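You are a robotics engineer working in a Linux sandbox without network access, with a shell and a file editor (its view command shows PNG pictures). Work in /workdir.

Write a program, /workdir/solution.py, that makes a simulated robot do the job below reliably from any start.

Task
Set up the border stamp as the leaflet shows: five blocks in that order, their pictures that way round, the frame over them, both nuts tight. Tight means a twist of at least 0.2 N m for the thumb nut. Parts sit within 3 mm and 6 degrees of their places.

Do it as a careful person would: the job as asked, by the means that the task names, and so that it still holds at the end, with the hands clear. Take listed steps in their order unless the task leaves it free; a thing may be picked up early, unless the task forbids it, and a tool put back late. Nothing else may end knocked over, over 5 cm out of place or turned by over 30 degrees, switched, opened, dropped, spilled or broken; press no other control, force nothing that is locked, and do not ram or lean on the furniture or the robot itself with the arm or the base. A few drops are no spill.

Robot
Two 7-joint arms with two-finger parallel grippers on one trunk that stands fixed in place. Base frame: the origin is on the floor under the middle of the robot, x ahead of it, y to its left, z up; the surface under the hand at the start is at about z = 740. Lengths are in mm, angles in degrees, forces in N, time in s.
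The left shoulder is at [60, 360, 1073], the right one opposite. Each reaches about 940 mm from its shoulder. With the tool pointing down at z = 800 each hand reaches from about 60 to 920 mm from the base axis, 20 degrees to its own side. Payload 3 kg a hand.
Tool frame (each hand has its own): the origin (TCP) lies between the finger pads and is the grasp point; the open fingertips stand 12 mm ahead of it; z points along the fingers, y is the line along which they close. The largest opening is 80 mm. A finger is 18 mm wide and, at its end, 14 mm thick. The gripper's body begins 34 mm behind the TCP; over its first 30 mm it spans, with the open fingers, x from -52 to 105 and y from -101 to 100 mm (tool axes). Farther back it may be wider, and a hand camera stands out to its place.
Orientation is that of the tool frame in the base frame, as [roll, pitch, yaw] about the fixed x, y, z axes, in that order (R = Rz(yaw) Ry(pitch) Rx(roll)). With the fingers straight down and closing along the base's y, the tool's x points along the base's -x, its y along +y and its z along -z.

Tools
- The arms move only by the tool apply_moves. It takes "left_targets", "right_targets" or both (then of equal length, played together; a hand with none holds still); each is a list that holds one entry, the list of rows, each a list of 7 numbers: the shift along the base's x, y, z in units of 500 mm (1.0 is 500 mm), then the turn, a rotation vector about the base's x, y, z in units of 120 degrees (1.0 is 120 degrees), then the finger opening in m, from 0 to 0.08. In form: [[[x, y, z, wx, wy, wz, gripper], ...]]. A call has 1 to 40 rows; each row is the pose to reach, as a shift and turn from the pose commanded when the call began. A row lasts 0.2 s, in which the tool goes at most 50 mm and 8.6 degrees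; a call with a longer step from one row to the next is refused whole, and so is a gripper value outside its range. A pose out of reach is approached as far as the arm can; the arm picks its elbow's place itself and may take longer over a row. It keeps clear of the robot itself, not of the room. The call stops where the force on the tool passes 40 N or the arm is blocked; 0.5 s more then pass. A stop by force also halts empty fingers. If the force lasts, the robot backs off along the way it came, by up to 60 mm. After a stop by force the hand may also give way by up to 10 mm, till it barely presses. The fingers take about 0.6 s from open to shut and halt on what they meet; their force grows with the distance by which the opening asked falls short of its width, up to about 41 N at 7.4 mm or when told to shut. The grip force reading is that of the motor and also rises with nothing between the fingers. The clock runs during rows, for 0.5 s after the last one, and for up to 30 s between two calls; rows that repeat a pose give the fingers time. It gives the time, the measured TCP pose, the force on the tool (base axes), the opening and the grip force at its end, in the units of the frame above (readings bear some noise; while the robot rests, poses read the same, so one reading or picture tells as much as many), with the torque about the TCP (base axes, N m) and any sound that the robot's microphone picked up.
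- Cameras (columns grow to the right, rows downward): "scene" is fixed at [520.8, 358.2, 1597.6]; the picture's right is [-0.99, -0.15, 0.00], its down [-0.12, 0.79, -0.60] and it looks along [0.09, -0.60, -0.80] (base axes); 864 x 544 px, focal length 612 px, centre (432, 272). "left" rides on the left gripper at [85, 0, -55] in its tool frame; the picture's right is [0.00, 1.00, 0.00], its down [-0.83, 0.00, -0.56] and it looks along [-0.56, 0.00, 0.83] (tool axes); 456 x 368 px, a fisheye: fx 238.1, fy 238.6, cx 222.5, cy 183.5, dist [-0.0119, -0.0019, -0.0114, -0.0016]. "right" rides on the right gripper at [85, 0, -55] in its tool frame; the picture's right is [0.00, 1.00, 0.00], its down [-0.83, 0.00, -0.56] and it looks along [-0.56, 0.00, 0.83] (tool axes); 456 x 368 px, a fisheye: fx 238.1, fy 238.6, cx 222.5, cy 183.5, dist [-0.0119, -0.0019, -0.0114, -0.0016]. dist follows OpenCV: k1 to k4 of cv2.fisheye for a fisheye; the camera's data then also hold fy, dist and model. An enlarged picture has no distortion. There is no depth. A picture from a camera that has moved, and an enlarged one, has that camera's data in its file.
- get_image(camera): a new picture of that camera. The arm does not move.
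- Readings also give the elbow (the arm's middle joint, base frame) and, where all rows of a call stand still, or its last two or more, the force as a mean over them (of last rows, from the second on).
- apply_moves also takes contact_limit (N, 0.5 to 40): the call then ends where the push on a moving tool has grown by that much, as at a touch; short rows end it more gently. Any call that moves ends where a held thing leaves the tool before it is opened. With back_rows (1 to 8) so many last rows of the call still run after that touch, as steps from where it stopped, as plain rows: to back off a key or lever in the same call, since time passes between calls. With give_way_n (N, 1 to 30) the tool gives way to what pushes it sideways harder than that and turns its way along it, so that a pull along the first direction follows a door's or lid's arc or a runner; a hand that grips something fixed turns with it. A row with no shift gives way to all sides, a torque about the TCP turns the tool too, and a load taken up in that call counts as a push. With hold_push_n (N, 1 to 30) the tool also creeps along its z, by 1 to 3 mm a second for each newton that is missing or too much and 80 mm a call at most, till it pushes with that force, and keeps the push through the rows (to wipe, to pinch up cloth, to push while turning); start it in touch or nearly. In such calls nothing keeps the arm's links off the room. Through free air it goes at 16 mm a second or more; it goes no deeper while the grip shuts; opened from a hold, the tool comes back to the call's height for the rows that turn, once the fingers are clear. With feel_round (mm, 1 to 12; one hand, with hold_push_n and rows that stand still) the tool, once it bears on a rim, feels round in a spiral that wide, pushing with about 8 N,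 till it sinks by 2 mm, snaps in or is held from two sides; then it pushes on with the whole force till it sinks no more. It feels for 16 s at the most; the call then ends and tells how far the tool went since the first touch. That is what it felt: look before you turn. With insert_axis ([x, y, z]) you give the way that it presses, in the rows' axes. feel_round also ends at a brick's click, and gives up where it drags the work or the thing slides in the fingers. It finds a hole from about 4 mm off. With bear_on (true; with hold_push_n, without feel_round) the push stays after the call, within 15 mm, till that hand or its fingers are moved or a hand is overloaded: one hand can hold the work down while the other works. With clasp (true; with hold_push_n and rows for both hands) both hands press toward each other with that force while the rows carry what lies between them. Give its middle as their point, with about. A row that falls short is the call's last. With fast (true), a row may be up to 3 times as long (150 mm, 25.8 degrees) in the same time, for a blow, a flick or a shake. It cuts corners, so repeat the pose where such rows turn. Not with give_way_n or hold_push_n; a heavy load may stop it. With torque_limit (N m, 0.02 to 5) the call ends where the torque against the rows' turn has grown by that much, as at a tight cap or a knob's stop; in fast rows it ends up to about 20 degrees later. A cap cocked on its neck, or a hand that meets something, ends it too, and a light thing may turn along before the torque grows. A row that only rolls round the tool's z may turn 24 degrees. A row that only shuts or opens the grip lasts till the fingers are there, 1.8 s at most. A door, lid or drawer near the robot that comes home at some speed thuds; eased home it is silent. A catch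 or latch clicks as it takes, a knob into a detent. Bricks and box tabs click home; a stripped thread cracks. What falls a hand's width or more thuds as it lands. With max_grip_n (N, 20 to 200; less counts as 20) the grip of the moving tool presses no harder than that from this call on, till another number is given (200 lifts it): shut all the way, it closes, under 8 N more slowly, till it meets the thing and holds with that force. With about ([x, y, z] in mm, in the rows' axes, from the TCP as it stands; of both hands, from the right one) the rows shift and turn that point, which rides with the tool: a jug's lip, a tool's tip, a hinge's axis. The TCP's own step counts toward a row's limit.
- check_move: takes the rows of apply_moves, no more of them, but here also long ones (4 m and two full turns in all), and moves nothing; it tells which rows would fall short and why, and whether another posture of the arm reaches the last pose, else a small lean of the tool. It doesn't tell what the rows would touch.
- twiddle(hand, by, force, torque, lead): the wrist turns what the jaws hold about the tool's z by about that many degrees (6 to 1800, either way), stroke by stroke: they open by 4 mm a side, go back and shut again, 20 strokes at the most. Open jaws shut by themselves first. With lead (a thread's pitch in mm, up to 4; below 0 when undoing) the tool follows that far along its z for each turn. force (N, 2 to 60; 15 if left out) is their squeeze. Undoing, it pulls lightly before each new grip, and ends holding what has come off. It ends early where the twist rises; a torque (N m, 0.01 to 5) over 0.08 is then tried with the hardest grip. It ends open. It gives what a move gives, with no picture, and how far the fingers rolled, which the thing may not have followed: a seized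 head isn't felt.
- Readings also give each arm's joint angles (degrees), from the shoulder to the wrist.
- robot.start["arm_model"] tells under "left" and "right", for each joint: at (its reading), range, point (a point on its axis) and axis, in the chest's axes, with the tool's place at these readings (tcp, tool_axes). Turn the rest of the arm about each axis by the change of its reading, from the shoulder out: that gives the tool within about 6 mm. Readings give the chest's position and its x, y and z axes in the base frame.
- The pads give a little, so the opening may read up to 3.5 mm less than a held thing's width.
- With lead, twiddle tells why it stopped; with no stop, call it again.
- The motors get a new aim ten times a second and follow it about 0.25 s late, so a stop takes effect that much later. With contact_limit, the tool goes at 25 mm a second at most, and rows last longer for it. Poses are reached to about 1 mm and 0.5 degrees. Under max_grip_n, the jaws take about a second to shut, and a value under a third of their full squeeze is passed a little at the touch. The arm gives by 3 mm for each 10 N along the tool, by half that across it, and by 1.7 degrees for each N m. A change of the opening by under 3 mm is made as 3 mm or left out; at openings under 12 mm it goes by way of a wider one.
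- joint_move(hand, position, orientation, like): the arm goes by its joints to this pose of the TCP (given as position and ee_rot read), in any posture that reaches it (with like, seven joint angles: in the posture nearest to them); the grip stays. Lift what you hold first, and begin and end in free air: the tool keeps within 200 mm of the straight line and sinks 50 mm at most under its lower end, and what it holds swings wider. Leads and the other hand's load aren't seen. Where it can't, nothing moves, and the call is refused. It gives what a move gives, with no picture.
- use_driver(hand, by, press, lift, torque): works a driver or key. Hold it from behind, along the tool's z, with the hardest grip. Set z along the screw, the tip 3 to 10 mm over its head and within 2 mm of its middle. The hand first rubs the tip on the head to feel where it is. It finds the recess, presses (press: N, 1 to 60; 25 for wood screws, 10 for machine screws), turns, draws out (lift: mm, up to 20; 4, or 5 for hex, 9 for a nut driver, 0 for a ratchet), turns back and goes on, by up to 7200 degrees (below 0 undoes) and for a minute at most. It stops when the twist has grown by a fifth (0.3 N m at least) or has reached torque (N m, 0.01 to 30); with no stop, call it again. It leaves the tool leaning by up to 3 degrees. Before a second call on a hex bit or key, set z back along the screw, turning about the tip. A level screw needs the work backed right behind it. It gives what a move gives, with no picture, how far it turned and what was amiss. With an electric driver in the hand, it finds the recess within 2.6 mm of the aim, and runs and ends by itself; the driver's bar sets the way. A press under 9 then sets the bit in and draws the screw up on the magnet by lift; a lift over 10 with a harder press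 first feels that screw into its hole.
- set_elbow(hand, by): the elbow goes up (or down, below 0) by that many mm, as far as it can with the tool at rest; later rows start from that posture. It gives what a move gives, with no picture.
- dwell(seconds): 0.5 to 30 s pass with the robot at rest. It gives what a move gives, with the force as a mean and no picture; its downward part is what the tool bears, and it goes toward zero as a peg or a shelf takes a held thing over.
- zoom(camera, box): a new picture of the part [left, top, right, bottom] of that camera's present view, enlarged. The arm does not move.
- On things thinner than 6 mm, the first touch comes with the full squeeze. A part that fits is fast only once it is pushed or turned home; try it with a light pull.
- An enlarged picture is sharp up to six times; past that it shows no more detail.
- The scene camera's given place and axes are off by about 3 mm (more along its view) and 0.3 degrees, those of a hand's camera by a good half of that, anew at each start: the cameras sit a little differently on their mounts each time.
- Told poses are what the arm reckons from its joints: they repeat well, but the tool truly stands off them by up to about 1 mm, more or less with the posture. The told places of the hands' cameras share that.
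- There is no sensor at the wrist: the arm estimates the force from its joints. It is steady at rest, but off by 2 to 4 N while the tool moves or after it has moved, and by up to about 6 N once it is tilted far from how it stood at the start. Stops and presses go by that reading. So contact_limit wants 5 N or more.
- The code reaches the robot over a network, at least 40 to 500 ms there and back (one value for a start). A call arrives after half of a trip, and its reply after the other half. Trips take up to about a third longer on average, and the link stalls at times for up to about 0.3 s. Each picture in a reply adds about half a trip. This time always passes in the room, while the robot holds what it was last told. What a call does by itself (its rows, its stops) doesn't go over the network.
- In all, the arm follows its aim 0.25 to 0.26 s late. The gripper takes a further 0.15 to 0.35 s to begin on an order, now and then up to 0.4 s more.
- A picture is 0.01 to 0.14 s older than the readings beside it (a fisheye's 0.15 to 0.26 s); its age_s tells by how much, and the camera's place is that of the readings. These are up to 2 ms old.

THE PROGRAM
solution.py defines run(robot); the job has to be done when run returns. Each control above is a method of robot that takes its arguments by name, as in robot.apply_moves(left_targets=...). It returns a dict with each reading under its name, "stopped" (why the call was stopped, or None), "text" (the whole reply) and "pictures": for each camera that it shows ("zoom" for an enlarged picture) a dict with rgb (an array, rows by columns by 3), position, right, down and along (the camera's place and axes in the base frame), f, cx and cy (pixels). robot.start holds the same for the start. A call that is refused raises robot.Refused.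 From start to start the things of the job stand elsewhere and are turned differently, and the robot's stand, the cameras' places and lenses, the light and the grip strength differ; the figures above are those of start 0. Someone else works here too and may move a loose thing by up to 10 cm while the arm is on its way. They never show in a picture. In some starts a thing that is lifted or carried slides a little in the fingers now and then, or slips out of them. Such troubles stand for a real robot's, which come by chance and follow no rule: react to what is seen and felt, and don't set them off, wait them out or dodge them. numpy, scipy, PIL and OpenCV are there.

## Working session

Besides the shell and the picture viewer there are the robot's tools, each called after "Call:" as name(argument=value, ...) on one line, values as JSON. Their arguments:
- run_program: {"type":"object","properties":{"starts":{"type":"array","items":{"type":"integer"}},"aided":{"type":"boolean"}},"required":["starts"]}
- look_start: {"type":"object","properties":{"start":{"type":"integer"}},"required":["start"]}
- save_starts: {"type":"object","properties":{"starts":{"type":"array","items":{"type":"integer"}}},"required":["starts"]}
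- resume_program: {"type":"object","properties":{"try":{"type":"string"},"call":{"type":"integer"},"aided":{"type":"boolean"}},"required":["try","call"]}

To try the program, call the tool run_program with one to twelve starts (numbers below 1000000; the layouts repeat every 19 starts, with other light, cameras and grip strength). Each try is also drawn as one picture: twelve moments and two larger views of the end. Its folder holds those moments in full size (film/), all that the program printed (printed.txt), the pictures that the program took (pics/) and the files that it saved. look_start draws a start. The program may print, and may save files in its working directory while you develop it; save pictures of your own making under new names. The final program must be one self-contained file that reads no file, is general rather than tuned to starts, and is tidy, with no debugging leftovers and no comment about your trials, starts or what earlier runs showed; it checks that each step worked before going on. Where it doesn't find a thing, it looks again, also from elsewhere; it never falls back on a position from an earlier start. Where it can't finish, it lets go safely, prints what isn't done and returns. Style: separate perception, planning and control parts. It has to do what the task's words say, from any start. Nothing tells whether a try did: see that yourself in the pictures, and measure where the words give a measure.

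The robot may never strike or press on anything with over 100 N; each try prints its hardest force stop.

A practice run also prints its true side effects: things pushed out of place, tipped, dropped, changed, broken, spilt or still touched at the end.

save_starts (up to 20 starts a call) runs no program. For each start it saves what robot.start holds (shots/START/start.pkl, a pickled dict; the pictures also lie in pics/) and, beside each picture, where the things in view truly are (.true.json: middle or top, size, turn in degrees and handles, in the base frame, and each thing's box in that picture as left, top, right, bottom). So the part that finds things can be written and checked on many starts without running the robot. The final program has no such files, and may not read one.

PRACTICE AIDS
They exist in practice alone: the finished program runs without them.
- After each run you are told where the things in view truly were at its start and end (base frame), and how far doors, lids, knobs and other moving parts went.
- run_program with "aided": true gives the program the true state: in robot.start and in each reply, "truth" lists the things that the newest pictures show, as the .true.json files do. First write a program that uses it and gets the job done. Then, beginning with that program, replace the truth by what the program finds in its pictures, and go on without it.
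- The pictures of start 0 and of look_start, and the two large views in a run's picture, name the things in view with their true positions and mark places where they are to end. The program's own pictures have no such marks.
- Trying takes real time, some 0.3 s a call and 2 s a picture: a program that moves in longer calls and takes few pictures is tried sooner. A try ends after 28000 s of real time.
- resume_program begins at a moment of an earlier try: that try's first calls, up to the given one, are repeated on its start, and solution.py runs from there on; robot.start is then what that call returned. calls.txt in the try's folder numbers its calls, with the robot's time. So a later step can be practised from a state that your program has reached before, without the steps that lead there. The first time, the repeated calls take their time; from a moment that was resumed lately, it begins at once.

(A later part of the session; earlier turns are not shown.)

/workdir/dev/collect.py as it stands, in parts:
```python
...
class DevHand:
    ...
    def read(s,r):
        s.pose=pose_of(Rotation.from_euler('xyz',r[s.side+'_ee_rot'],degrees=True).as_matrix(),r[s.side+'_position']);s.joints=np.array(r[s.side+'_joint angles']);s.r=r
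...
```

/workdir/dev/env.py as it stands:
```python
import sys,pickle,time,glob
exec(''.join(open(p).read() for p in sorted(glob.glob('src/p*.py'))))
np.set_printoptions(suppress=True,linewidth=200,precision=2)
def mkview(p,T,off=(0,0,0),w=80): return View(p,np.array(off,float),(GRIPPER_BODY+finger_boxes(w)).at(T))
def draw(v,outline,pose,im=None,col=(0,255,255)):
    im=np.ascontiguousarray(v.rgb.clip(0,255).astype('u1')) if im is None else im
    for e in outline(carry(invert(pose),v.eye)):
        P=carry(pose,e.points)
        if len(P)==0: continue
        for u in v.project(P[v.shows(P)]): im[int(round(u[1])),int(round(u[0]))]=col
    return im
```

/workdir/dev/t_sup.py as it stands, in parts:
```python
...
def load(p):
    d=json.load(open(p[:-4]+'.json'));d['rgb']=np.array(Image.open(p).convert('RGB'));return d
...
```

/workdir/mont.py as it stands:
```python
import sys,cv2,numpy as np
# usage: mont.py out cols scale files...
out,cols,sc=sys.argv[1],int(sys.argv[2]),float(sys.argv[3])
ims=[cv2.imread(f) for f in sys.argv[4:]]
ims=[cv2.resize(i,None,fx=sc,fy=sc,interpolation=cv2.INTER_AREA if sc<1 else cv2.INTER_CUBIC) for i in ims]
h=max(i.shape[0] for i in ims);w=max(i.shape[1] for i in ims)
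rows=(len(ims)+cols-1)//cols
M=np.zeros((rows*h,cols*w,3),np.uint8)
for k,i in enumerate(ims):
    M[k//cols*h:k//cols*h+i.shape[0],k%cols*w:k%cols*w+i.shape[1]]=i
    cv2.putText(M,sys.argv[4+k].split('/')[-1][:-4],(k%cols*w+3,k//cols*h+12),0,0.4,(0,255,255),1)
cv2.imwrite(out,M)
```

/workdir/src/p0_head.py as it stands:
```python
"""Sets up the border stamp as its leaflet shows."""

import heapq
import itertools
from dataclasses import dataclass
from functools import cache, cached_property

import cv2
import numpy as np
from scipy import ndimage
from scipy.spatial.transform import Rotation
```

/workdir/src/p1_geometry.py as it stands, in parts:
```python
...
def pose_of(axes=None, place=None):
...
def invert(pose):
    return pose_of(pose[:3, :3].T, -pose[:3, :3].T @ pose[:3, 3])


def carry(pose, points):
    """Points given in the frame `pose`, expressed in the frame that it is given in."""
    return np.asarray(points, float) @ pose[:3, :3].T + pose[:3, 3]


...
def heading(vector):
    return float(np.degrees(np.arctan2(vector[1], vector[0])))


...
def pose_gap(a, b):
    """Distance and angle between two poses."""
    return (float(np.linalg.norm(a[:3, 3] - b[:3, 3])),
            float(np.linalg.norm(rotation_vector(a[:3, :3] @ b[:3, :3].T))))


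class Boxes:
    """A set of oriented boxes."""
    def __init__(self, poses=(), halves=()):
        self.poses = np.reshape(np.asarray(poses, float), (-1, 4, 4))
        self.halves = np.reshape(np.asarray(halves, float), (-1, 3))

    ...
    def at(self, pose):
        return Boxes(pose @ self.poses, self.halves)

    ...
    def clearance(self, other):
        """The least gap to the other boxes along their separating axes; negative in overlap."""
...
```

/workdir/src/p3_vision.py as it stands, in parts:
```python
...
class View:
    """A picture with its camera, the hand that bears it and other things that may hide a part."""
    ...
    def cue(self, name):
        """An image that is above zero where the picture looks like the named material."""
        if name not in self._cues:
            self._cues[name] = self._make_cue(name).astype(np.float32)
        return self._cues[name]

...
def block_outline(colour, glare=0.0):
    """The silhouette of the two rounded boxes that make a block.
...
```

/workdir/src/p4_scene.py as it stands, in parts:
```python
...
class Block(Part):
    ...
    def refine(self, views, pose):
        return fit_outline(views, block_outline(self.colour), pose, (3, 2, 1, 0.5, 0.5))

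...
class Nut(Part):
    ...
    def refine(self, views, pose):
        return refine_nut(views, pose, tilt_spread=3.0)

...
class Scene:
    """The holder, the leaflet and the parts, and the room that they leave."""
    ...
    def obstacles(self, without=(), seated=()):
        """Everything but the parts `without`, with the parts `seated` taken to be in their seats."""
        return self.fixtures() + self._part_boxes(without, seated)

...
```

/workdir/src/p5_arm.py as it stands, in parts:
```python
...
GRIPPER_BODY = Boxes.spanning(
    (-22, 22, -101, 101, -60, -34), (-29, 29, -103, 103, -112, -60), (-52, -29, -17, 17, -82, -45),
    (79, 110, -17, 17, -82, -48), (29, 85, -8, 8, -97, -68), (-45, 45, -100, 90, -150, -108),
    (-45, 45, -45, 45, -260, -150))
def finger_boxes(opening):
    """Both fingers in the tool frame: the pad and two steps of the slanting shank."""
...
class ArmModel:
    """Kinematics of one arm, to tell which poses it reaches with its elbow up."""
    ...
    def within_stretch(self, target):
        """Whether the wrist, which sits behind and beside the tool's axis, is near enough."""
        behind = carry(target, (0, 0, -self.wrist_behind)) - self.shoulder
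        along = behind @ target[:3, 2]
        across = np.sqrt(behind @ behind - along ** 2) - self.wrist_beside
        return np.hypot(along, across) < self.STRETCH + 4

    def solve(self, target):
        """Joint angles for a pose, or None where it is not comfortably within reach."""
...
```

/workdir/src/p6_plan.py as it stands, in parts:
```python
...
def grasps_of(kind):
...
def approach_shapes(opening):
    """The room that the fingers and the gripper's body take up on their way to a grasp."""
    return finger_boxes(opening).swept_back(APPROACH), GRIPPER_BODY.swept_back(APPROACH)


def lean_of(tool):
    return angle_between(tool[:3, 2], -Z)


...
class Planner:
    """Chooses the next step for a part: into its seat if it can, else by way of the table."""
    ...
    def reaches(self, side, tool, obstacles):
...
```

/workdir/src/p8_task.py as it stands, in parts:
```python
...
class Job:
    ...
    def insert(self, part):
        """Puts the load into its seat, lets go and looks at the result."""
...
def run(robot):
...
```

```bash
cd /workdir; for s in 4 10 16 18; do echo "=== $s"; grep -v "holder 0" runs/019_start$s/out.txt | cut -c1-170 | head -70; ls runs/019_start$s | tr '\n' ' '; done
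```

```text
=== 4
[11 p5 t21] calib right True [ 0.96 -2.25  1.08]
[19 p9 t36] leaflet [ 835. -189.  745.] -86 [('orange', 0.09), ('yellow', 0.01), ('pink', 0.16), ('blue', 0.06), ('red', 0.33)]
[21 p10 t43]  see nut 1 l0.92 [ 599. -442.  752.] err[ 2.2 -0.2 -2.3] yaw-150 tilt5/0 
[23 p11 t48]  see nut 2 r0.96 [ 598. -442.  754.] err[ 0.5 -0.4 -0.2] yaw-151 tilt0/0 
[25 p12 t50]  see pink block 1 l0.99 [ 545. -440.  766.] err[ 0.6 -1.  -0.2] yaw-0 tilt0/0 
[27 p13 t53]  see green block 1 l0.99 [ 654. -380.  766.] err[ 0.6 -0.8 -0.4] yaw180 tilt0/0 
[29 p14 t56]  see orange block 1 l0.76 [ 743. -269.  777.] err[  3.6 -24.8  10.4] yaw108 tilt45/0 unoriented
[31 p15 t60]  see orange block 2 r0.30 l1.00 [ 739. -246.  766.] err[ 0.4 -0.9 -0.7] yaw-0 tilt0/0 
[33 p16 t65]  see frame 1 l1.00 [ 567. -200.  759.] err[ 0.5 -0.5  0.3] yaw-0 tilt1/0 
[35 p17 t69]  see red block 1 l0.78 NOT at [ 800. -151.  764.]
[37 p18 t72]  see blue block 1 l1.00 [747. -88. 767.] err[ 0.8 -0.8  0.3] yaw-0 tilt0/0 
[39 p19 t76]  see nut 1 l0.95 [578.   8. 754.] err[ 0.1 -0.1 -0.4] yaw120 tilt0/0 
[41 p20 t80]  see nut 2 r0.95 [578.   8. 753.] err[ 0.1 -0.2 -0.6] yaw150 tilt0/0 
[43 p21 t84]  see yellow block 1 l1.00 [715. 119. 766.] err[ 0.1 -0.7 -0.3] yaw179 tilt0/0 
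[45 p22 t88]  see red block 1 l0.99 [ 808. -149.  751.] err[-0.4 -1.2  0.1] yaw-178 tilt92/92 unoriented
[47 p23 t93]  see red block 2 r0.91 [ 808. -149.  751.] err[-0.3 -0.9 -0.5] yaw-169 tilt92/92 unoriented
[47 p23 t93] STEP frame right lean1 open59 rest[ 463. -199.  742.] tilt0
[50 p24 t101]  see frame 1 r0.99 [ 566. -199.  760.] err[ 0.1 -0.4  0.9] yaw-0 tilt0/0 
[57 p24 t115]  picked w 43.2
[58 p25 t115]  load h0.97 [0.8 0.4] err[-0.  -0.4 -0.2] yaw-0 tilt0/0 w 43.2
[60 p26 t118]  load h0.97 [0.5 0.5] err[-0.2 -0.7 -0. ] yaw-0 tilt1/0 w 43.2
[65 p26 t128]  lowered -0.0
[67 p26 t133] STEP orange block right lean0 open35 rest[ 463. -399.  759.] tilt0
[69 p27 t138]  see orange block 1 r1.00 [ 738. -246.  767.] err[-0.8 -1.4  0.3] yaw-0 tilt0/0 
[76 p27 t151]  picked w 19.7
[77 p28 t151]  load h1.00 [1.6 0.4] err[ 0.  -0.8 -1.1] yaw-0 tilt0/0 w 19.7
[79 p29 t156]  load h1.00 [0.3 0.2] err[ 0.5 -0.6 -0.9] yaw-0 tilt0/1 w 19.4
[84 p29 t167]  lowered -0.7
[88 p30 t173]  see orange block 1 r1.00 [ 463. -400.  760.] err[-0.3 -0.9  0.1] yaw-0 tilt0/0 
[88 p30 t173] STEP orange block right lean0 open35 seat
[91 p31 t180]  see orange block 1 r1.00 [ 464. -399.  760.] err[ 1.3 -0.2  0.4] yaw-0 tilt0/0 
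[98 p31 t194]  picked w 19.4
[99 p32 t194]  load h1.00 [1.7 0.3] err[ 0.4 -1.  -0.4] yaw-0 tilt1/0 w 19.4
[101 p33 t198]  load h1.00 [1.3 1.3] err[-0.3 -0.7 -1.3] yaw0 tilt1/1 w 19.4
[106 p34 t206]  load h1.00 [0.4 1.9] err[-0.3 -1.2 -0.8] yaw0 tilt2/2 w 19.4
[112 p35 t216]  lowered -0.3
[115 p36 t220]  see orange block 1 r1.00 [ 648. -147.  803.] err[ 0.4 -0.9 -1.2] yaw-1 tilt0/0 
[115 p36 t220] STEP yellow block right lean10 open35 rest[464. 101. 759.] tilt0
[118 p37 t227]  see yellow block 1 r1.00 [715. 120. 767.] err[0.5 0.3 0.5] yaw-180 tilt0/0 
[125 p37 t240]  picked w 19.7
[126 p38 t240]  load h1.00 [0.7 0.5] err[1.1 0.5 0.4] yaw-180 tilt0/0 w 19.7
[128 p39 t243]  load h1.00 [0.5 0.1] err[ 1.1  0.4 -0.1] yaw179 tilt0/0 w 19.7
[133 p39 t254]  lowered 0.1
[137 p40 t260]  see yellow block 1 r1.00 [463. 101. 760.] err[0.9 0.7 0.4] yaw-180 tilt0/0 
[137 p40 t260] STEP yellow block right lean0 open35 seat
[139 p41 t264]  see yellow block 1 r1.00 [463.  99. 759.] err[ 1.2 -0.8 -0.1] yaw-180 tilt0/0 
[146 p41 t278]  picked w 19.7
[147 p42 t278]  load h0.94 [2.  0.3] err[ 0.3 -0.5 -1.3] yaw180 tilt0/0 w 19.7
[149 p43 t283]  load h1.00 [1.4 0.3] err[-0.4 -0.6 -0. ] yaw180 tilt0/0 w 19.7
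[154 p44 t291]  load h0.98 [1.1 0.1] err[-0.1 -0.4 -0.8] yaw180 tilt0/1 w 19.7
[160 p45 t301]  lowered -0.7
[163 p46 t305]  see yellow block 1 r0.98 [ 649. -173.  804.] err[ 0.9 -1.2 -0.4] yaw180 tilt0/0 
[163 p46 t305] STEP pink block right lean0 open35 seat
[165 p47 t309]  see pink block 1 r1.00 [ 544. -440.  767.] err[-0.1 -1.4  0.1] yaw-0 tilt0/0 
[172 p47 t323]  picked w 19.7
[173 p48 t323]  load h1.00 [1.7 0.2] err[-0.  -0.7 -0.9] yaw-0 tilt0/0 w 19.7
[175 p49 t326]  load h1.00 [1.5 2.6] err[-0.1 -0.7 -0.1] yaw-0 tilt3/0 w 19.7
[180 p50 t334]  load h1.00 [1.  2.2] err[ 0.6 -0.3 -1.2] yaw0 tilt2/3 w 19.7
[186 p51 t343]  lowered -0.5
[189 p52 t348]  see pink block 1 r1.00 [ 649. -201.  805.] err[ 0.7 -2.   0.5] yaw0 tilt0/0 
[189 p52 t348] STEP blue block right lean0 open35 rest[464.   1. 759.] tilt0
[191 p53 t353]  see blue block 1 r0.98 [748. -87. 767.] err[ 1.8 -0.3  0.9] yaw0 tilt0/0 
[198 p53 t367]  picked w 19.7
[199 p54 t367]  load h0.87 [ 3.5 12.6] err[-2.3 -0.3 -3.1] yaw-0 tilt13/0 w 19.7
[201 p55 t372]  load h0.98 [ 2.3 10.7] err[-0.8 -0.6 -1. ] yaw-0 tilt11/13 w 19.7
[203 p56 t375]  load h0.97 [0.3 0.3] err[-0.6 -0.6 -1.3] yaw-0 tilt0/2 w 19.7
[208 p56 t385]  lowered -0.8
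[212 p57 t391]  see blue block 1 r1.00 [465.   2. 760.] err[0.9 0.3 0.2] yaw-0 tilt0/0 
[212 p57 t391] STEP blue block right lean20 open35 seat
[215 p58 t402]  see blue block 1 r0.86 [464.   2. 759.] err[ 0.  -0.4 -0.2] yaw0 tilt5/0 
calls.txt film film.png meta.pkl out.txt pics printed.txt scene_238.pkl scene_274.pkl scene_279.pkl scene_284.pkl scene_288.pkl scene_294.pkl scene_300.pkl scene_305.pkl scene_309.pkl scene_314.pkl scene_318.pkl scene_323.pkl scene_327.pkl scene_332.pkl scene_337.pkl scene_survey.pkl solution.py === 10
[11 p5 t17] calib right True [-0.5  0.6 -0.2]
[19 p9 t29] leaflet [ 898. -115.  743.] -97 [('orange', 0.09), ('yellow', 0.0), ('pink', 0.17), ('blue', 0.07), ('red', 0.36)]
[21 p10 t36]  see nut 1 l0.97 [ 700. -489.  749.] err[-0.9 -0.6  1.4] yaw30 tilt10/11 
[23 p11 t39]  see nut 2 r0.93 [ 701. -489.  748.] err[-0.3 -0.6  0.3] yaw29 tilt10/11 
[25 p12 t41]  see orange block 1 l0.88 [ 740. -418.  766.] err[-1.2  0.2 -0.3] yaw-1 tilt0/0 
[27 p13 t43]  see green block 1 l1.00 [ 702. -328.  766.] err[-1.2  0.6 -0. ] yaw-180 tilt0/0 
[29 p14 t45]  see pink block 1 l1.00 [ 761. -235.  766.] err[-1.2  0.6 -0.5] yaw-0 tilt0/0 
[31 p15 t47]  see yellow block 1 l1.00 [ 797. -182.  766.] err[-0.9  0.5 -0.1] yaw0 tilt0/0 
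[33 p16 t49]  see red block 1 l1.00 [ 751. -178.  766.] err[-1.1  0.1 -0.3] yaw0 tilt0/0 
[35 p17 t51]  see frame 1 l1.00 [ 615. -149.  760.] err[-0.9 -0.3  1.1] yaw0 tilt2/0 
[38 p18 t62]  see blue block 1 l0.96 NOT at [835.  31. 764.]
[40 p19 t65]  see nut 1 l0.96 [646. 131. 755.] err[-0.   0.5  0.8] yaw-30 tilt0/0 
[42 p20 t69]  see nut 2 r0.96 [645. 130. 754.] err[-0.7  0.3 -0.3] yaw-30 tilt0/0 
[44 p21 t72]  see blue block 1 l0.95 NOT at [835.  31. 764.]
[49 p23 t80]  see blue block 1 l0.98 [848.  32. 751.] err[-1.2 -0.  -0.3] yaw-170 tilt92/92 unoriented
[51 p24 t84]  see blue block 2 r0.98 [848.  32. 751.] err[-1.2  0.  -0.4] yaw-175 tilt92/92 unoriented
[51 p24 t84] STEP frame right lean2 open59 rest[ 512. -149.  742.] tilt0
[54 p25 t91]  see frame 1 r1.00 [ 615. -149.  760.] err[-0.7  0.1  0.9] yaw0 tilt1/0 
[61 p25 t101]  picked w 43.0
[62 p26 t101]  load h1.00 [0.7 0.9] err[-0.5 -0.1  0.4] yaw0 tilt0/0 w 43.0
[63 p26 t103]    stopped: apply_moves stopped in row 4 (right hand): the held thing left the tool; the commanded pose is now the measured one 
[63 p26 t103] MISHAP the frame has slipped out of the fingers
[66 p27 t106]  see frame 1 l1.00 [ 533. -149.  744.] err[-1.   0.   0.7] yaw-0 tilt3/0 
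[66 p27 t106] STEP orange block right lean0 open35 seat
[68 p28 t111]  see orange block 1 r1.00 [ 740. -418.  767.] err[-1.2 -0.3  0.1] yaw0 tilt0/0 
[75 p28 t121]  picked w 19.6
[76 p29 t121]  load h1.00 [1.6 1.2] err[-0.9  0.  -0.5] yaw0 tilt1/0 w 19.6
[78 p30 t125]  load h0.88 [0.8 2.1] err[-0.2  0.4 -0.9] yaw-0 tilt2/1 w 19.6
[83 p31 t132]  load h0.88 [0.3 0.4] err[-0.9 -0.3 -0.7] yaw-0 tilt0/1 w 19.6
[89 p32 t139]  lowered -0.4
[92 p33 t143]  see orange block 1 r0.96 [697. -97. 803.] err[-1.   0.4 -1.2] yaw0 tilt0/0 
[92 p33 t143] STEP yellow block right lean0 open35 seat
[94 p34 t147]  see yellow block 1 r0.00 l0.69 NOT at [ 797. -182.  766.]
[94 p34 t147] MISHAP the yellow block is not where it was
[97 p35 t151]  see yellow block 1 r0.00 l- NOT at [ 797. -182.  766.]
[101 p37 t154]  see yellow block 1 l1.00 [ 795. -108.  767.] err[-1.1 -0.5  0.7] yaw-0 tilt0/0 
[101 p37 t154] STEP yellow block right lean0 open35 seat
[104 p38 t161]  see yellow block 1 r1.00 [ 797. -108.  767.] err[ 0.7 -0.1  0.6] yaw-0 tilt0/0 
[111 p38 t172]  picked w 19.6
[112 p39 t172]  load h0.99 [0.6 0.5] err[-0.1  0.9  0.4] yaw-0 tilt1/0 w 19.6
[114 p40 t177]  load h1.00 [1.2 1.4] err[-0.1 -0.7 -0.4] yaw0 tilt2/1 w 19.6
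[119 p41 t182]  load h0.99 [0.5 0.9] err[-0.3  0.1 -0.9] yaw-0 tilt1/1 w 19.6
[125 p42 t190]  lowered -0.3
[128 p43 t193]  see yellow block 1 r0.97 [ 697. -125.  807.] err[-0.8 -1.9  2.1] yaw-0 tilt0/0 
[130 p44 t194]  see yellow block 1 r0.97 [ 697. -125.  807.] err[-0.9 -1.9  2.6] yaw0 tilt0/0 
[130 p44 t194] STEP yellow block right lean0 open35 seat
[132 p45 t196]  see yellow block 1 r0.93 [ 697. -125.  806.] err[-0.7 -1.8  1.8] yaw0 tilt0/0 
[139 p45 t206]  picked w 19.6
[140 p46 t206]  load h0.95 [2.8 5.2] err[ 0.   1.1 -1. ] yaw0 tilt5/0 w 19.6
[142 p47 t208]  load h0.95 [0.8 3.5] err[ 0.  -0.2 -0.7] yaw-0 tilt3/5 w 19.6
[147 p48 t214]  load h0.91 [0.8 1.4] err[-0.6  0.2 -1.2] yaw0 tilt1/2 w 19.6
[153 p49 t221]  lowered -0.9
[156 p50 t225]  see yellow block 1 r0.93 [ 697. -126.  807.] err[-0.1 -3.1  2.2] yaw-0 tilt0/0 
[158 p51 t226]  see yellow block 1 r1.00 [ 697. -125.  806.] err[-0.3 -1.7  1.6] yaw-0 tilt0/0 
[158 p51 t226] STEP yellow block right lean0 open35 seat
[160 p52 t228]  see yellow block 1 r0.96 [ 697. -126.  807.] err[ 0.1 -2.7  2.2] yaw-0 tilt0/0 
[167 p52 t238]  picked w 19.6
[168 p53 t238]  load h0.91 [ 5.7 23.2] err[-0.8  5.3 -5. ] yaw-0 tilt23/1 w 19.6
[170 p54 t242]  load h0.91 [1.5 6.5] err[-0.4  5.3 -2.1] yaw-0 tilt7/23 w 19.6
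[172 p55 t244]  load h0.89 [0.7 0.5] err[ 0.1  5.2 -2.2] yaw0 tilt1/16 w 19.6
[177 p56 t250]  load h0.98 [ 1.8 11.3] err[-0.3  1.8 -0.9] yaw0 tilt11/17 w 19.6
[183 p57 t257]  lowered -0.1
[186 p58 t260]  see yellow block 1 r0.90 [ 697. -125.  805.] err[-0.6 -1.7  0.7] yaw0 tilt0/0 
[186 p58 t260] STEP pink block right lean0 open35 rest[ 513. -349.  759.] tilt0
[188 p59 t264]  see pink block 1 r0.99 [ 760. -237.  767.] err[-1.5 -0.8  0.1] yaw-0 tilt0/0 
[195 p59 t275]  picked w 19.6
[196 p60 t275]  load h0.92 [0.9 2.2] err[-0.8 -0.2 -0.2] yaw-0 tilt2/0 w 19.6
[198 p61 t279]  load h1.00 [0.5 3.2] err[-1.  -0.4 -0.6] yaw-0 tilt3/2 w 19.6
[200 p62 t281]  load h0.88 [0.5 1.7] err[-0.1  0.2 -0.7] yaw-0 tilt2/1 w 19.6
[205 p62 t289]  lowered -0.4
calls.txt film film.png meta.pkl out.txt pics printed.txt scene_240.pkl scene_244.pkl scene_249.pkl scene_254.pkl scene_259.pkl scene_264.pkl scene_269.pkl scene_274.pkl scene_279.pkl scene_284.pkl scene_289.pkl scene_294.pkl scene_299.pkl scene_304.pkl scene_63.pkl scene_94.pkl scene_survey.pkl solution.py === 16
[11 p5 t19] calib right True [-1.02 -1.2  -1.07]
[19 p9 t32] leaflet [ 857. -216.  743.] -90 [('orange', 0.09), ('yellow', 0.0), ('pink', 0.16), ('blue', 0.07), ('red', 0.33)]
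[21 p10 t37]  see pink block 1 l1.00 [ 747. -400.  766.] err[-0.8 -0.1 -0. ] yaw0 tilt0/0 
[23 p11 t40]  see green block 1 l0.99 [ 702. -379.  766.] err[-1.  -0.1 -0. ] yaw-179 tilt0/0 
[25 p12 t42]  see nut 1 l0.96 [ 774. -310.  755.] err[-1.2 -0.2  1.1] yaw-120 tilt0/0 
[27 p13 t46]  see nut 2 r0.92 [ 775. -310.  754.] err[-0.3  0.4 -0.3] yaw-90 tilt0/0 
[29 p14 t50]  see orange block 1 l1.00 [ 843. -271.  761.] err[-1.1 -0.4 -0.2] yaw-180 tilt65/64 unoriented
[31 p15 t54]  see orange block 2 r1.00 [ 844. -271.  760.] err[-0.9 -0.3 -0.3] yaw-180 tilt64/64 unoriented
[33 p16 t57]  see frame 1 l1.00 [ 616. -199.  760.] err[-0.1  0.4  0.5] yaw0 tilt2/0 
[35 p17 t61]  see red block 1 l1.00 [799. -99. 766.] err[-0.7  0.5 -0. ] yaw1 tilt0/0 
[37 p18 t64]  see nut 1 l0.98 [632.  11. 756.] err[-1.3  1.   1.5] yaw-59 tilt0/0 
[40 p19 t73]  see nut 2 r0.97 [633.  10. 754.] err[-0.4  0.3 -0.3] yaw-60 tilt0/0 
[42 p20 t75]  see yellow block 1 l1.00 [690. 107. 765.] err[-1.2  1.2 -1. ] yaw-180 tilt0/0 
[44 p21 t77]  see blue block 1 l0.99 [767. 117. 764.] err[-1.   0.4 -2.1] yaw0 tilt0/0 
[44 p21 t77] STEP orange block right lean6 open35 rest[ 513. -250.  752.] tilt98
[47 p22 t90]  see orange block 1 r0.68 l0.88 NOT at [ 844. -271.  760.]
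[47 p22 t90] MISHAP the orange block is not where it was
[50 p23 t94]  see orange block 1 r1.00 [ 843. -271.  761.] err[-1.5 -0.5  0.4] yaw-180 tilt66/64 unoriented
[53 p24 t101]  see orange block 2 r0.97 [ 844. -271.  761.] err[-0.8 -0.4  0. ] yaw0 tilt64/64 
[53 p24 t101] STEP orange block right lean6 open35 rest[ 513. -250.  752.] tilt98
[56 p25 t112]  see orange block 1 r0.62 l0.85 NOT at [ 844. -271.  761.]
[56 p25 t112] MISHAP the orange block is not where it was
[59 p26 t116]  see orange block 1 r1.00 [ 843. -272.  761.] err[-1.6 -0.6  0.3] yaw-0 tilt66/64 
[62 p27 t124]  see orange block 2 r0.95 [ 844. -271.  760.] err[-0.8 -0.2 -1. ] yaw1 tilt67/64 
[62 p27 t124] STEP frame right lean2 open59 rest[ 513. -200.  742.] tilt0
[64 p28 t126]  see frame 1 r0.99 [ 615. -198.  760.] err[-0.5  0.6  0.6] yaw0 tilt0/0 
[71 p28 t138]  picked w 43.5
[72 p29 t138]  load h0.98 [1.2 0.4] err[-0.4  0.7 -0.3] yaw0 tilt0/0 w 43.5
[74 p30 t140]  load h0.99 [0.5 0.1] err[-0.1 -0.2 -0.3] yaw0 tilt0/0 w 43.5
[79 p30 t149]  lowered 0.4
[81 p30 t153] STEP orange block right lean13 open35 rest[ 513. -400.  752.] tilt98
[84 p31 t160]  see orange block 1 r0.70 l0.81 NOT at [ 844. -271.  760.]
[84 p31 t160] MISHAP the orange block is not where it was
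[87 p32 t164]  see orange block 1 r1.00 [ 843. -271.  761.] err[-1.6 -0.4  0.3] yaw-0 tilt66/64 
[90 p33 t171]  see orange block 2 r0.96 [ 843. -271.  760.] err[-1.  -0.4 -1.1] yaw0 tilt66/64 
[90 p33 t171] STEP orange block right lean14 open35 rest[ 513. -400.  752.] tilt98
[93 p34 t178]  see orange block 1 r0.78 l0.82 NOT at [ 843. -271.  760.]
[93 p34 t178] MISHAP the orange block is not where it was
[96 p35 t183]  see orange block 1 r1.00 [ 843. -271.  761.] err[-1.4 -0.4  0.6] yaw-0 tilt66/64 
[99 p36 t190]  see orange block 2 r0.96 [ 844. -271.  760.] err[-0.9 -0.  -0.3] yaw1 tilt66/64 
[99 p36 t190] STEP orange block right lean14 open35 rest[ 513. -400.  752.] tilt98
[102 p37 t198]  see orange block 1 r0.68 l0.85 NOT at [ 844. -271.  760.]
[102 p37 t198] MISHAP the orange block is not where it was
[105 p38 t202]  see orange block 1 r1.00 [ 843. -271.  761.] err[-1.5 -0.4  0.4] yaw0 tilt66/64 
[108 p39 t209]  see orange block 2 r0.92 [ 844. -271.  760.] err[-0.8  0.  -1. ] yaw1 tilt67/64 
[108 p39 t209] STEP orange block right lean13 open35 rest[ 513. -400.  752.] tilt98
[111 p40 t216]  see orange block 1 r0.70 l0.85 NOT at [ 844. -271.  760.]
[111 p40 t216] MISHAP the orange block is not where it was
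[114 p41 t221]  see orange block 1 r1.00 [ 843. -271.  761.] err[-1.6 -0.4  0.3] yaw0 tilt66/64 
[117 p42 t228]  see orange block 2 r0.97 [ 844. -271.  760.] err[-0.9 -0.2 -1. ] yaw1 tilt66/64 
[117 p42 t228] STEP orange block right lean14 open35 rest[ 513. -400.  752.] tilt98
[120 p43 t235]  see orange block 1 r0.71 l0.82 NOT at [ 844. -271.  760.]
[120 p43 t235] MISHAP the orange block is not where it was
[123 p44 t239]  see orange block 1 r1.00 [ 843. -271.  761.] err[-1.3  0.1  0.3] yaw0 tilt66/64 
[126 p45 t246]  see orange block 2 r0.97 [ 844. -271.  760.] err[-0.8  0.  -0.7] yaw0 tilt66/64 
[126 p45 t246] STEP orange block right lean14 open35 rest[ 513. -400.  752.] tilt98
[129 p46 t254]  see orange block 1 r0.78 l0.81 NOT at [ 844. -271.  760.]
[129 p46 t254] MISHAP the orange block is not where it was
[132 p47 t258]  see orange block 1 r1.00 [ 843. -271.  761.] err[-1.7 -0.1  0.5] yaw-0 tilt66/64 
[135 p48 t265]  see orange block 2 r0.97 [ 844. -271.  760.] err[-0.9 -0.  -1. ] yaw0 tilt66/64 
[135 p48 t265] STEP orange block right lean14 open35 rest[ 513. -400.  752.] tilt98
[138 p49 t273]  see orange block 1 r0.70 l0.82 NOT at [ 844. -271.  760.]
[138 p49 t273] MISHAP the orange block is not where it was
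[141 p50 t277]  see orange block 1 r1.00 [ 843. -271.  761.] err[-1.6 -0.5  0.3] yaw-1 tilt66/64 
[144 p51 t284]  see orange block 2 r0.98 [ 844. -271.  760.] err[-0.9  0.1 -1. ] yaw1 tilt66/64 
[144 p51 t284] STEP orange block right lean14 open35 rest[ 513. -400.  752.] tilt98
[147 p52 t291]  see orange block 1 r0.75 l0.84 NOT at [ 844. -271.  760.]
[147 p52 t291] MISHAP the orange block is not where it was
[150 p53 t296]  see orange block 1 r1.00 [ 843. -271.  761.] err[-1.7 -0.4  0.6] yaw0 tilt66/64 
[153 p54 t303]  see orange block 2 r0.97 [ 844. -271.  760.] err[-0.9 -0.1 -0.9] yaw1 tilt66/64 
calls.txt film film.png meta.pkl out.txt pics printed.txt scene_102.pkl scene_111.pkl scene_120.pkl scene_129.pkl scene_138.pkl scene_147.pkl scene_156.pkl scene_165.pkl scene_174.pkl scene_183.pkl scene_192.pkl scene_201.pkl scene_47.pkl scene_56.pkl scene_84.pkl scene_93.pkl scene_survey.pkl solution.py === 18
[11 p5 t19] calib right True [0.39 0.58 1.38]
[19 p9 t32] leaflet [899. -70. 743.] -97 [('orange', 0.09), ('yellow', 0.01), ('pink', 0.16), ('blue', 0.07), ('red', 0.35)]
[21 p10 t42]  see nut 1 l0.97 [ 659. -372.  754.] err[ 0.4 -0.5  0.4] yaw120 tilt0/0 
[23 p11 t46]  see nut 2 r0.97 [ 660. -372.  754.] err[ 0.9 -0.4 -0.4] yaw120 tilt0/0 
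[25 p12 t48]  see green block 1 l1.00 [ 704. -330.  766.] err[ 1.  -1.1  0.1] yaw-180 tilt0/0 
[27 p13 t50]  see pink block 1 l1.00 [ 766. -258.  766.] err[ 0.7 -1.  -0.7] yaw0 tilt0/0 
[29 p14 t53]  see orange block 1 l1.00 [ 834. -227.  762.] err[ 0.5 -0.9 -0.2] yaw0 tilt20/20 
[31 p15 t57]  see orange block 2 r0.98 [ 834. -227.  762.] err[ 0.4 -0.7 -0.7] yaw0 tilt20/20 
[33 p16 t59]  see red block 1 l1.00 [ 788. -146.  768.] err[1.9 0.  1.4] yaw-0 tilt0/0 
[35 p17 t61]  see yellow block 1 l1.00 [ 837. -104.  760.] err[ 1.3 -0.6  0.8] yaw-0 tilt0/0 
[37 p18 t64]  see nut 1 l0.98 [608.   7. 755.] err[0.9 0.1 0.9] yaw121 tilt0/0 
[39 p19 t68]  see nut 2 r0.97 [607.   7. 754.] err[ 0.3  0.  -0.2] yaw150 tilt0/0 
[41 p20 t72]  see blue block 1 l0.93 [851.  85. 752.] err[-0.4 -1.3  0.6] yaw-13 tilt95/92 unoriented
[43 p21 t75]  see blue block 2 r0.84 [852.  86. 751.] err[ 0.5 -0.4  0.1] yaw2 tilt92/92 unoriented
[51 p25 t102]  see frame 1 l- NOT at [ 646. -144.  792.]
[53 p26 t110]  see frame 1 l- NOT at [ 646. -144.  792.]
[59 p29 t129]  see frame 1 l- NOT at [ 616. -153.  757.]
[61 p30 t138]  see frame 1 l1.00 [ 616. -149.  759.] err[ 0.5 -0.2  0.2] yaw0 tilt0/0 
[61 p30 t138] STEP frame right lean0 open59 rest[ 514. -150.  742.] tilt0
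[63 p31 t143]  see frame 1 r0.99 [ 616. -149.  760.] err[0.5 0.5 0.7] yaw0 tilt0/0 
[70 p31 t155]  picked w 43.2
[71 p32 t155]  load h0.97 [0.5 0.3] err[-0.   0.6 -0.6] yaw0 tilt0/0 w 43.2
[73 p33 t157]  load h0.97 [0.6 0.2] err[ 0.5 -0.3 -0.3] yaw0 tilt0/1 w 43.2
[78 p33 t166]  lowered 0.7
[80 p33 t169] STEP orange block right lean1 open35 rest[ 514. -350.  759.] tilt0
[82 p34 t174]  see orange block 1 r0.97 [ 834. -227.  762.] err[ 0.2 -0.5 -0.1] yaw0 tilt22/20 
[89 p34 t186]  picked w 19.6
[90 p35 t186]  load h0.96 [1.1 2.4] err[ 0.7 -1.2 -0.1] yaw0 tilt20/19 w 19.6
[92 p36 t190]  load h0.98 [0.6 1.3] err[ 1.1 -0.5 -0.4] yaw-0 tilt2/1 w 19.6
[97 p36 t199]  lowered -0.1
[101 p37 t205]  see orange block 1 r0.99 [ 514. -350.  759.] err[ 0.9 -1.1 -0.3] yaw0 tilt0/0 
[101 p37 t205] STEP orange block right lean0 open35 seat
[103 p38 t209]  see orange block 1 r1.00 [ 514. -350.  759.] err[ 1.3 -1.1 -0.1] yaw0 tilt0/0 
[110 p38 t220]  picked w 19.6
[111 p39 t220]  load h0.97 [1.5 0.5] err[-0.2 -1.  -0.6] yaw0 tilt1/1 w 19.6
[113 p40 t224]  load h1.00 [1.2 0.7] err[ 0.5 -0.9 -0.1] yaw-0 tilt1/1 w 19.6
[118 p41 t230]  load h0.97 [1.  0.9] err[ 0.3 -0.2 -0.6] yaw0 tilt1/0 w 19.6
[124 p42 t238]  lowered -0.3
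[127 p43 t241]  see orange block 1 r1.00 [699. -97. 804.] err[ 1.   0.1 -0.7] yaw-0 tilt0/0 
[127 p43 t241] STEP yellow block right lean10 open35 seat
[129 p44 t246]  see yellow block 1 r0.93 [ 836. -103.  759.] err[ 0.4 -0.4 -0. ] yaw-0 tilt0/0 
[136 p44 t258]  picked w 19.6
[137 p45 t258]  load h1.00 [1.1 0.4] err[ 0.9 -0.2  0.1] yaw1 tilt0/0 w 19.6
[139 p46 t262]  load h1.00 [1.2 1.6] err[ 0.8  0.3 -0.4] yaw0 tilt2/0 w 19.6
[144 p47 t268]  load h1.00 [0.9 2. ] err[ 0.6  0.5 -0.7] yaw0 tilt2/2 w 19.6
[150 p48 t276]  lowered -0.6
[153 p49 t280]  see yellow block 1 r0.93 [ 699. -124.  804.] err[ 1.1 -1.  -0. ] yaw1 tilt0/0 
[153 p49 t280] STEP pink block right lean0 open35 rest[ 514. -349.  759.] tilt0
[155 p50 t284]  see pink block 1 r0.98 [ 766. -257.  767.] err[ 1.2 -0.4  0.5] yaw0 tilt0/0 
[162 p50 t296]  picked w 19.6
[163 p51 t296]  load h0.97 [0.6 3. ] err[ 0.3 -0.4 -0.1] yaw-0 tilt3/0 w 19.6
[165 p52 t300]  load h1.00 [1.8 2.6] err[-0.1 -0.8 -1.2] yaw0 tilt3/3 w 19.6
[170 p52 t309]  lowered -0.8
[174 p53 t314]  see pink block 1 r1.00 [ 515. -349.  760.] err[ 1.3 -1.2  0.2] yaw-0 tilt0/0 
[174 p53 t314] STEP pink block right lean10 open35 seat
[177 p54 t323]  see pink block 1 r1.00 [ 515. -349.  759.] err[ 0.7 -0.8 -0.2] yaw-0 tilt0/0 
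[184 p54 t335]  picked w 19.6
[185 p55 t335]  load h1.00 [2.4 6.2] err[ 1.  -0.9 -1.1] yaw-0 tilt6/0 w 19.6
[188 p56 t344]  load h0.77 [1.1 4.9] err[ 1.  -0.5 -0.3] yaw0 tilt5/6 w 19.6
[190 p57 t346]  load h1.00 [0.5 0.3] err[ 0.2 -1.2  0.1] yaw0 tilt0/1 w 19.6
[195 p58 t352]  load h1.00 [0.8 0.1] err[ 0.5 -1.1 -0.7] yaw0 tilt0/1 w 19.6
[201 p59 t360]  lowered -0.1
[204 p60 t364]  see pink block 1 r1.00 [ 699. -150.  806.] err[ 0.9 -2.   1.5] yaw-0 tilt0/0 
[204 p60 t364] MISHAP the hand cannot get at the blue block
[207 p61 t369]  see blue block 1 r0.93 [853.  86. 751.] err[ 0.9 -0.4 -0.3] yaw-9 tilt92/92 unoriented
[209 p62 t372]  see blue block 2 r0.84 [852.  86. 751.] err[ 0.3 -0.9 -0.2] yaw-6 tilt92/92 unoriented
[209 p62 t372] MISHAP the hand cannot get at the blue block
[212 p63 t375]  see blue block 1 r0.94 [852.  86. 751.] err[ 0.4 -0.4  0. ] yaw0 tilt92/92 unoriented
[214 p64 t378]  see blue block 2 r0.87 [852.  86. 750.] err[ 0.6 -0.  -0.7] yaw-6 tilt92/92 unoriented
[214 p64 t378] MISHAP the hand cannot get at the blue block
calls.txt film film.png meta.pkl out.txt pics printed.txt scene_204.pkl scene_209.pkl scene_214.pkl scene_219.pkl scene_224.pkl scene_229.pkl scene_234.pkl scene_239.pkl scene_244.pkl scene_249.pkl scene_254.pkl scene_259.pkl scene_263.pkl scene_268.pkl scene_survey.pkl solution.py 
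```

```bash
cd /workdir
cat > dev/scn.py <<'E'
exec(open('dev/env.py').read())
def load_scene(f):
    d=pickle.load(open(f,'rb'));sc=Scene();sc.holder=d['holder'];sc.leaflet=d['leaflet']
    for kind,dd in d['parts']:
        p=object.__new__(globals()[kind])
        if kind=='Nut': p.__init__()
        p.__dict__.update(dd);sc.parts.append(p)
    sc.frame=[p for p in sc.parts if isinstance(p,Frame)][0];sc.nuts=[p for p in sc.parts if isinstance(p,Nut)]
    return sc,Planner(sc,{k:ArmModel(d['start'],k) for k in('right','left')}),d
def part_named(sc,n): return [p for p in sc.parts if p.name.startswith(n)][0]
E
cat > /tmp/a.py <<'E'
exec(open('dev/scn.py').read())
for f,n in (('runs/019_start4/scene_274.pkl','red'),('runs/019_start10/scene_244.pkl','blue'),('runs/019_start18/scene_209.pkl','blue'),('runs/019_start16/scene_56.pkl','orange')):
    sc,pl,d=load_scene(f);p=part_named(sc,n)
    print(f,'holder',sc.holder[:3,3],'leaflet',sc.leaflet[:3,3],heading(sc.leaflet[:3,0]))
    print(' place',p.place,'axis',p.pose[:3,2],'x',p.pose[:3,0],' in leaflet frame',carry(invert(sc.leaflet),p.place),'in holder',carry(invert(sc.holder),p.place))
    ob=sc.obstacles(without=[p])
    for side in pl.arms:
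        res=[]
        for g in grasps_of(Block):
            t=p.pose@g.tool
            if lean_of(t)<70 and abs(t[2,1])<0.5:
                f_,b_=approach_shapes(27)
                res.append((round(lean_of(t)),pl.arms[side].within_stretch(t),round(f_.at(t).clearance(ob),1),round(b_.at(t).clearance(ob),1),pl.arms[side].solve(t) is not None,pl.reaches(side,t,ob),round(heading(t[:3,0])),round(heading(t[:3,2]))))
        res.sort(key=lambda r:-min(r[2],r[3]-3))
        print(' ',side,len(res),'stretch ok',sum(r[1] for r in res));print('    ',[r for r in res if r[1]][:6])
E
python3 /tmp/a.py; python3 mont.py tmp.png 2 0.9 runs/019_start4/film/*12*.png runs/019_start10/film/*12*.png 2>&1 | tail -1; ls runs/019_start4/film
```

```text
runs/019_start4/scene_274.pkl holder [ 648.57 -199.11  792.8 ] leaflet [ 835.43 -188.81  744.81] -85.52244308103191
 place [ 808.18 -148.65  750.57] axis [ 0.88 -0.48 -0.03] x [ 0.03 -0.01  1.  ]  in leaflet frame [-42.13  -6.45  23.94] in holder [-51.08 159.41 -42.23]
  right 122 stretch ok 48
     [(38, np.True_, -0.8, -1.3, True, True, -29, -29), (38, np.True_, -2.9, -3.4, True, True, -29, -29), (38, np.True_, -3.3, -3.8, True, True, -29, -29), (28, np.True_, -0.6, -5.6, True, True, -29, -30), (28, np.True_, -0.6, -5.6, True, True, 151, -30), (28, np.True_, -2.0, -7.1, True, True, -29, -30)]
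  left 122 stretch ok 0
     []
runs/019_start10/scene_244.pkl holder [ 697.1  -149.19  792.8 ] leaflet [ 897.69 -115.03  743.06] -97.24032752150644
 place [848.42  31.51 750.75] axis [ 0.8   0.6  -0.03] x [-0.02 -0.02 -1.  ]  in leaflet frame [-139.21  -26.78   62.15] in holder [-180.29  151.81  -42.05]
  right 122 stretch ok 0
     []
  left 122 stretch ok 0
     []
runs/019_start18/scene_209.pkl holder [ 698.46 -149.08  792.8 ] leaflet [898.94 -70.18 742.82] -97.38481540846759
 place [851.88  85.58 750.8 ] axis [ 0.67 -0.74 -0.04] x [ 0.02 -0.03  1.  ]  in leaflet frame [-148.44  -26.36   61.75] in holder [-234.17  154.16  -42.  ]
  right 122 stretch ok 0
     []
  left 122 stretch ok 18
     [(28, np.True_, 6.3, 24.0, False, False, -48, -48), (38, np.True_, 5.2, 16.8, False, False, -48, -48), (28, np.True_, 3.9, 26.3, False, False, -48, -48), (28, np.True_, 3.7, 21.7, False, False, -48, -48), (38, np.True_, 2.9, 14.5, False, False, -48, -48), (28, np.True_, 6.3, 5.2, True, True, 132, -48)]
runs/019_start16/scene_56.pkl holder [ 697.57 -198.71  792.8 ] leaflet [ 857.06 -216.18  743.19] -90.34056814990473
 place [ 843.65 -271.39  760.77] axis [ 0.9  -0.01  0.44] x [-0.01 -1.   -0.  ]  in leaflet frame [55.25  8.91 20.11] in holder [ 73.34 145.75 -32.03]
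  right 152 stretch ok 78
     [(36, np.True_, 11.7, 15.7, False, False, -1, 0), (36, np.True_, 8.9, 13.3, False, False, -1, 0), (36, np.True_, 8.9, 17.9, False, False, -1, 0), (36, np.True_, 6.1, 15.5, False, False, -1, 0), (46, np.True_, 6.2, 8.5, False, False, -1, -1), (46, np.True_, 10.1, 8.5, False, False, -1, -1)]
  left 152 stretch ok 0
     []

00_0s.png
01_26s.png
02_65s.png
03_88s.png
04_113s.png
05_147s.png
06_201s.png
07_252s.png
08_314s.png
09_397s.png
10_521s.png
11_640s.png
```

```bash
cd /workdir; python3 - <<'E'
import glob
def p(s,k): return sorted(glob.glob(f'runs/019_start{s}/pics/*.png'))[k+2]
import subprocess
fs=[p(4,17),p(4,22),p(4,23),p(10,18),p(10,23),p(10,24),p(18,20),p(18,21),p(16,14),p(16,15),p(16,22),p(16,31)]
subprocess.run(['python3','mont.py','tmp.png','4','0.8']+fs)
E
```

```text
(no output)
```

View /workdir/tmp.png

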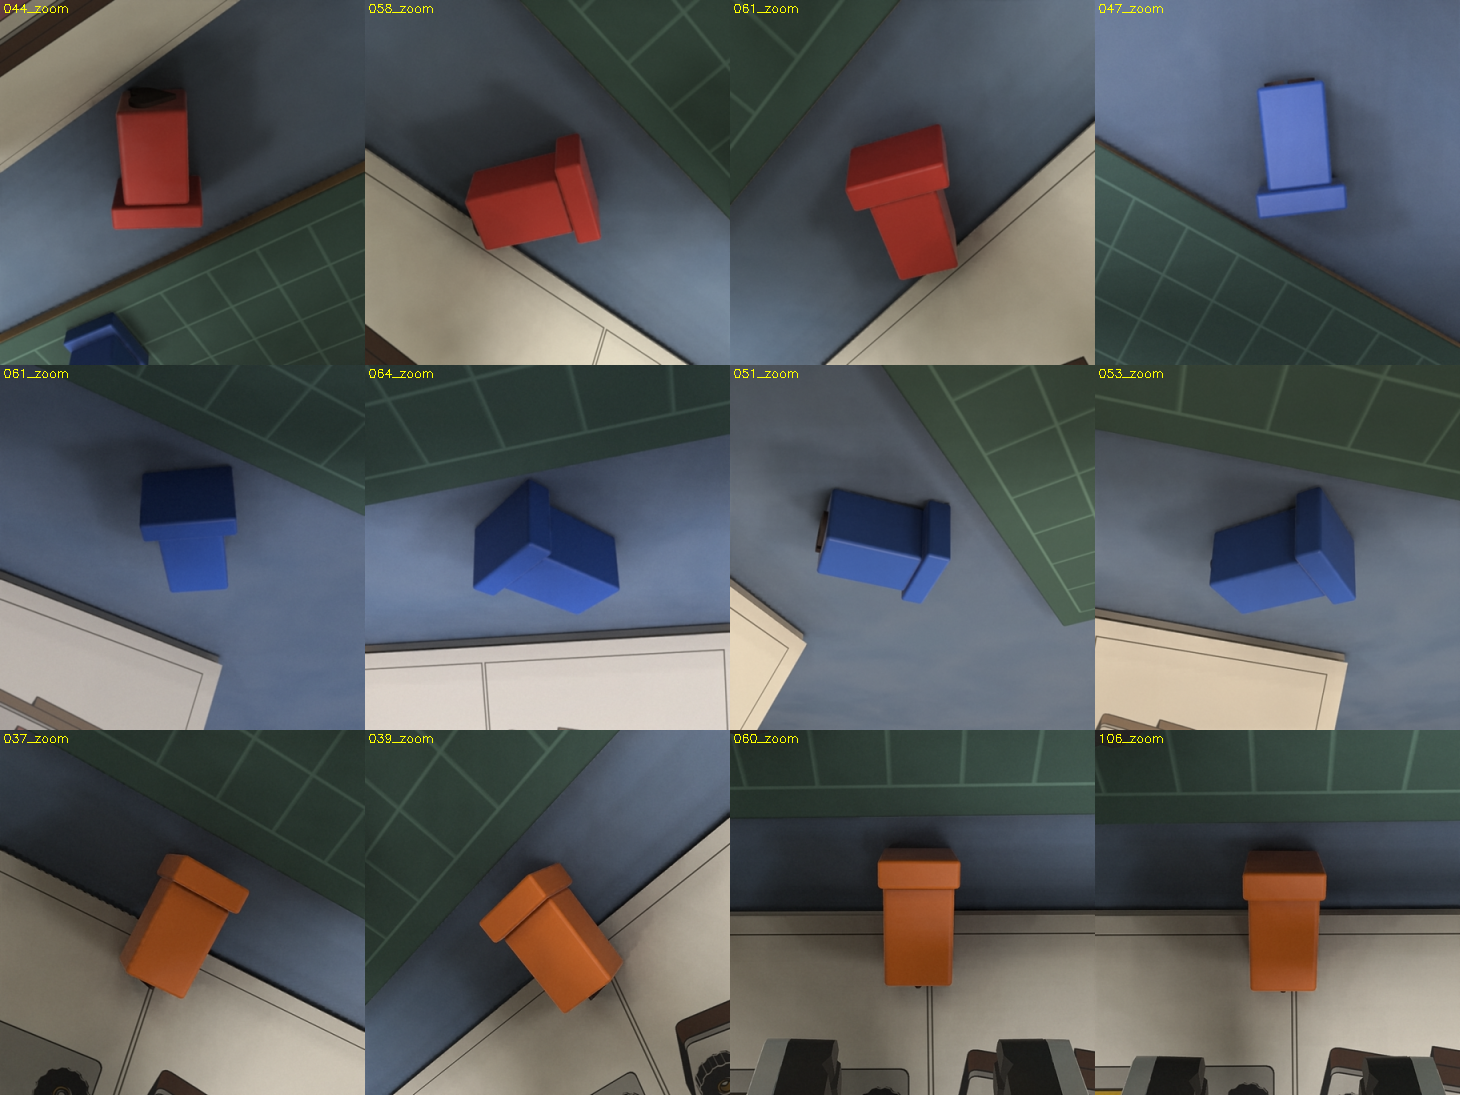

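```bash
cd /workdir; cat > dev/pic.py <<'E'
exec(open('dev/scn.py').read())
from dev.util import load
def run_pic(run,k,scene=None,without=None,others=None):
    meta=[m for m in pickle.load(open(f'{run}/meta.pkl','rb')) if m['k']==k][0]
    off=pickle.load(open(sorted(glob.glob(f'{run}/scene_*.pkl'))[0],'rb'))['offsets'][meta['side']]
    p=load(sorted(glob.glob(f'{run}/pics/*.png'))[k+2])
    pos,rot,w=meta['tool'];T=pose_of(Rotation.from_euler('xyz',rot,degrees=True).as_matrix(),pos)
    v=View(p,off,(GRIPPER_BODY+finger_boxes(w)).at(T),others or Boxes())
    return v,T,meta['truth']
E
cat > /tmp/a.py <<'E'
import sys;sys.path.insert(0,'.')
exec(open('dev/pic.py').read())
ims=[]
sc,pl,d=load_scene('runs/019_start16/scene_56.pkl');p=part_named(sc,'orange')
for k in (25,31):
    v,T,tr=run_pic('runs/019_start16',k)
    f=p.refine([v],p.pose);print(f.support,pose_gap(f.pose,p.pose))
    ims+= [draw(v,block_outline('orange'),p.pose),draw(v,block_outline('orange'),f.pose),np.repeat(((v.cue('orange')+1)*127).astype('u1')[...,None],3,2)]
cv2.imwrite('tmp.png',np.vstack([np.hstack(ims[:3]),np.hstack(ims[3:])])[...,::-1])
for s in pl.arms.values(): print(s.limits,s.wrist_behind,s.wrist_beside,s.shoulder)
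E
python3 /tmp/a.py; cat dev/kin_test.py
```

```text
0.624 (1.0845118523204194, 1.1488739637012464)
0.696 (0.422612961592755, 0.6803663919471645)
[[-164.  164.]
 [ -99.   99.]
 [-164.  164.]
 [   6.  174.]
 [-164.  164.]
 [ -33.  179.]
 [-209.  119.]] 207.00982000157114 87.95475090469579 [  60.14 -359.78 1072.9 ]
[[-164.  164.]
 [ -99.   99.]
 [-164.  164.]
 [   6.  174.]
 [-164.  164.]
 [ -33.  179.]
 [-209.  119.]] 207.00289000046234 88.01970148728724 [  59.86  360.22 1072.9 ]
import sys,pickle,time
exec(open('src/p0_head.py').read()+open('src/p1_geometry.py').read()+open('src/p4_arm.py').read())
np.set_printoptions(suppress=True,linewidth=170,precision=1)
d=pickle.load(open('shots/13/start.pkl','rb'))
K=ArmModel(d,'right');KL=ArmModel(d,'left')
print(K.forward([8.1, 30.1, 5.9, 90.9, -8.9, 45.0, 18.5])[0],'780.2, -200.1, 1000.3')
t=time.time()
for p,yaw,tilt in [((698,-149,811),90,0),((698,-97,811),-90,0),((850,-148,760),0,0),((850,-148,760),0,-20),((430,-100,770),0,-55),((430,-100,770),90,-55),((430,-100,770),-90,-55),((430,-100,770),180,-55),((430,-100,770),0,55),((430,-100,770),90,55),((780,-200,1000),0,-15)]:
    T=shift(*p)@turn(Z,yaw)@turn(Y,tilt)@DOWN
    print(p,yaw,tilt,K.solve(T),KL.solve(T))
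print((time.time()-t)/22)
```

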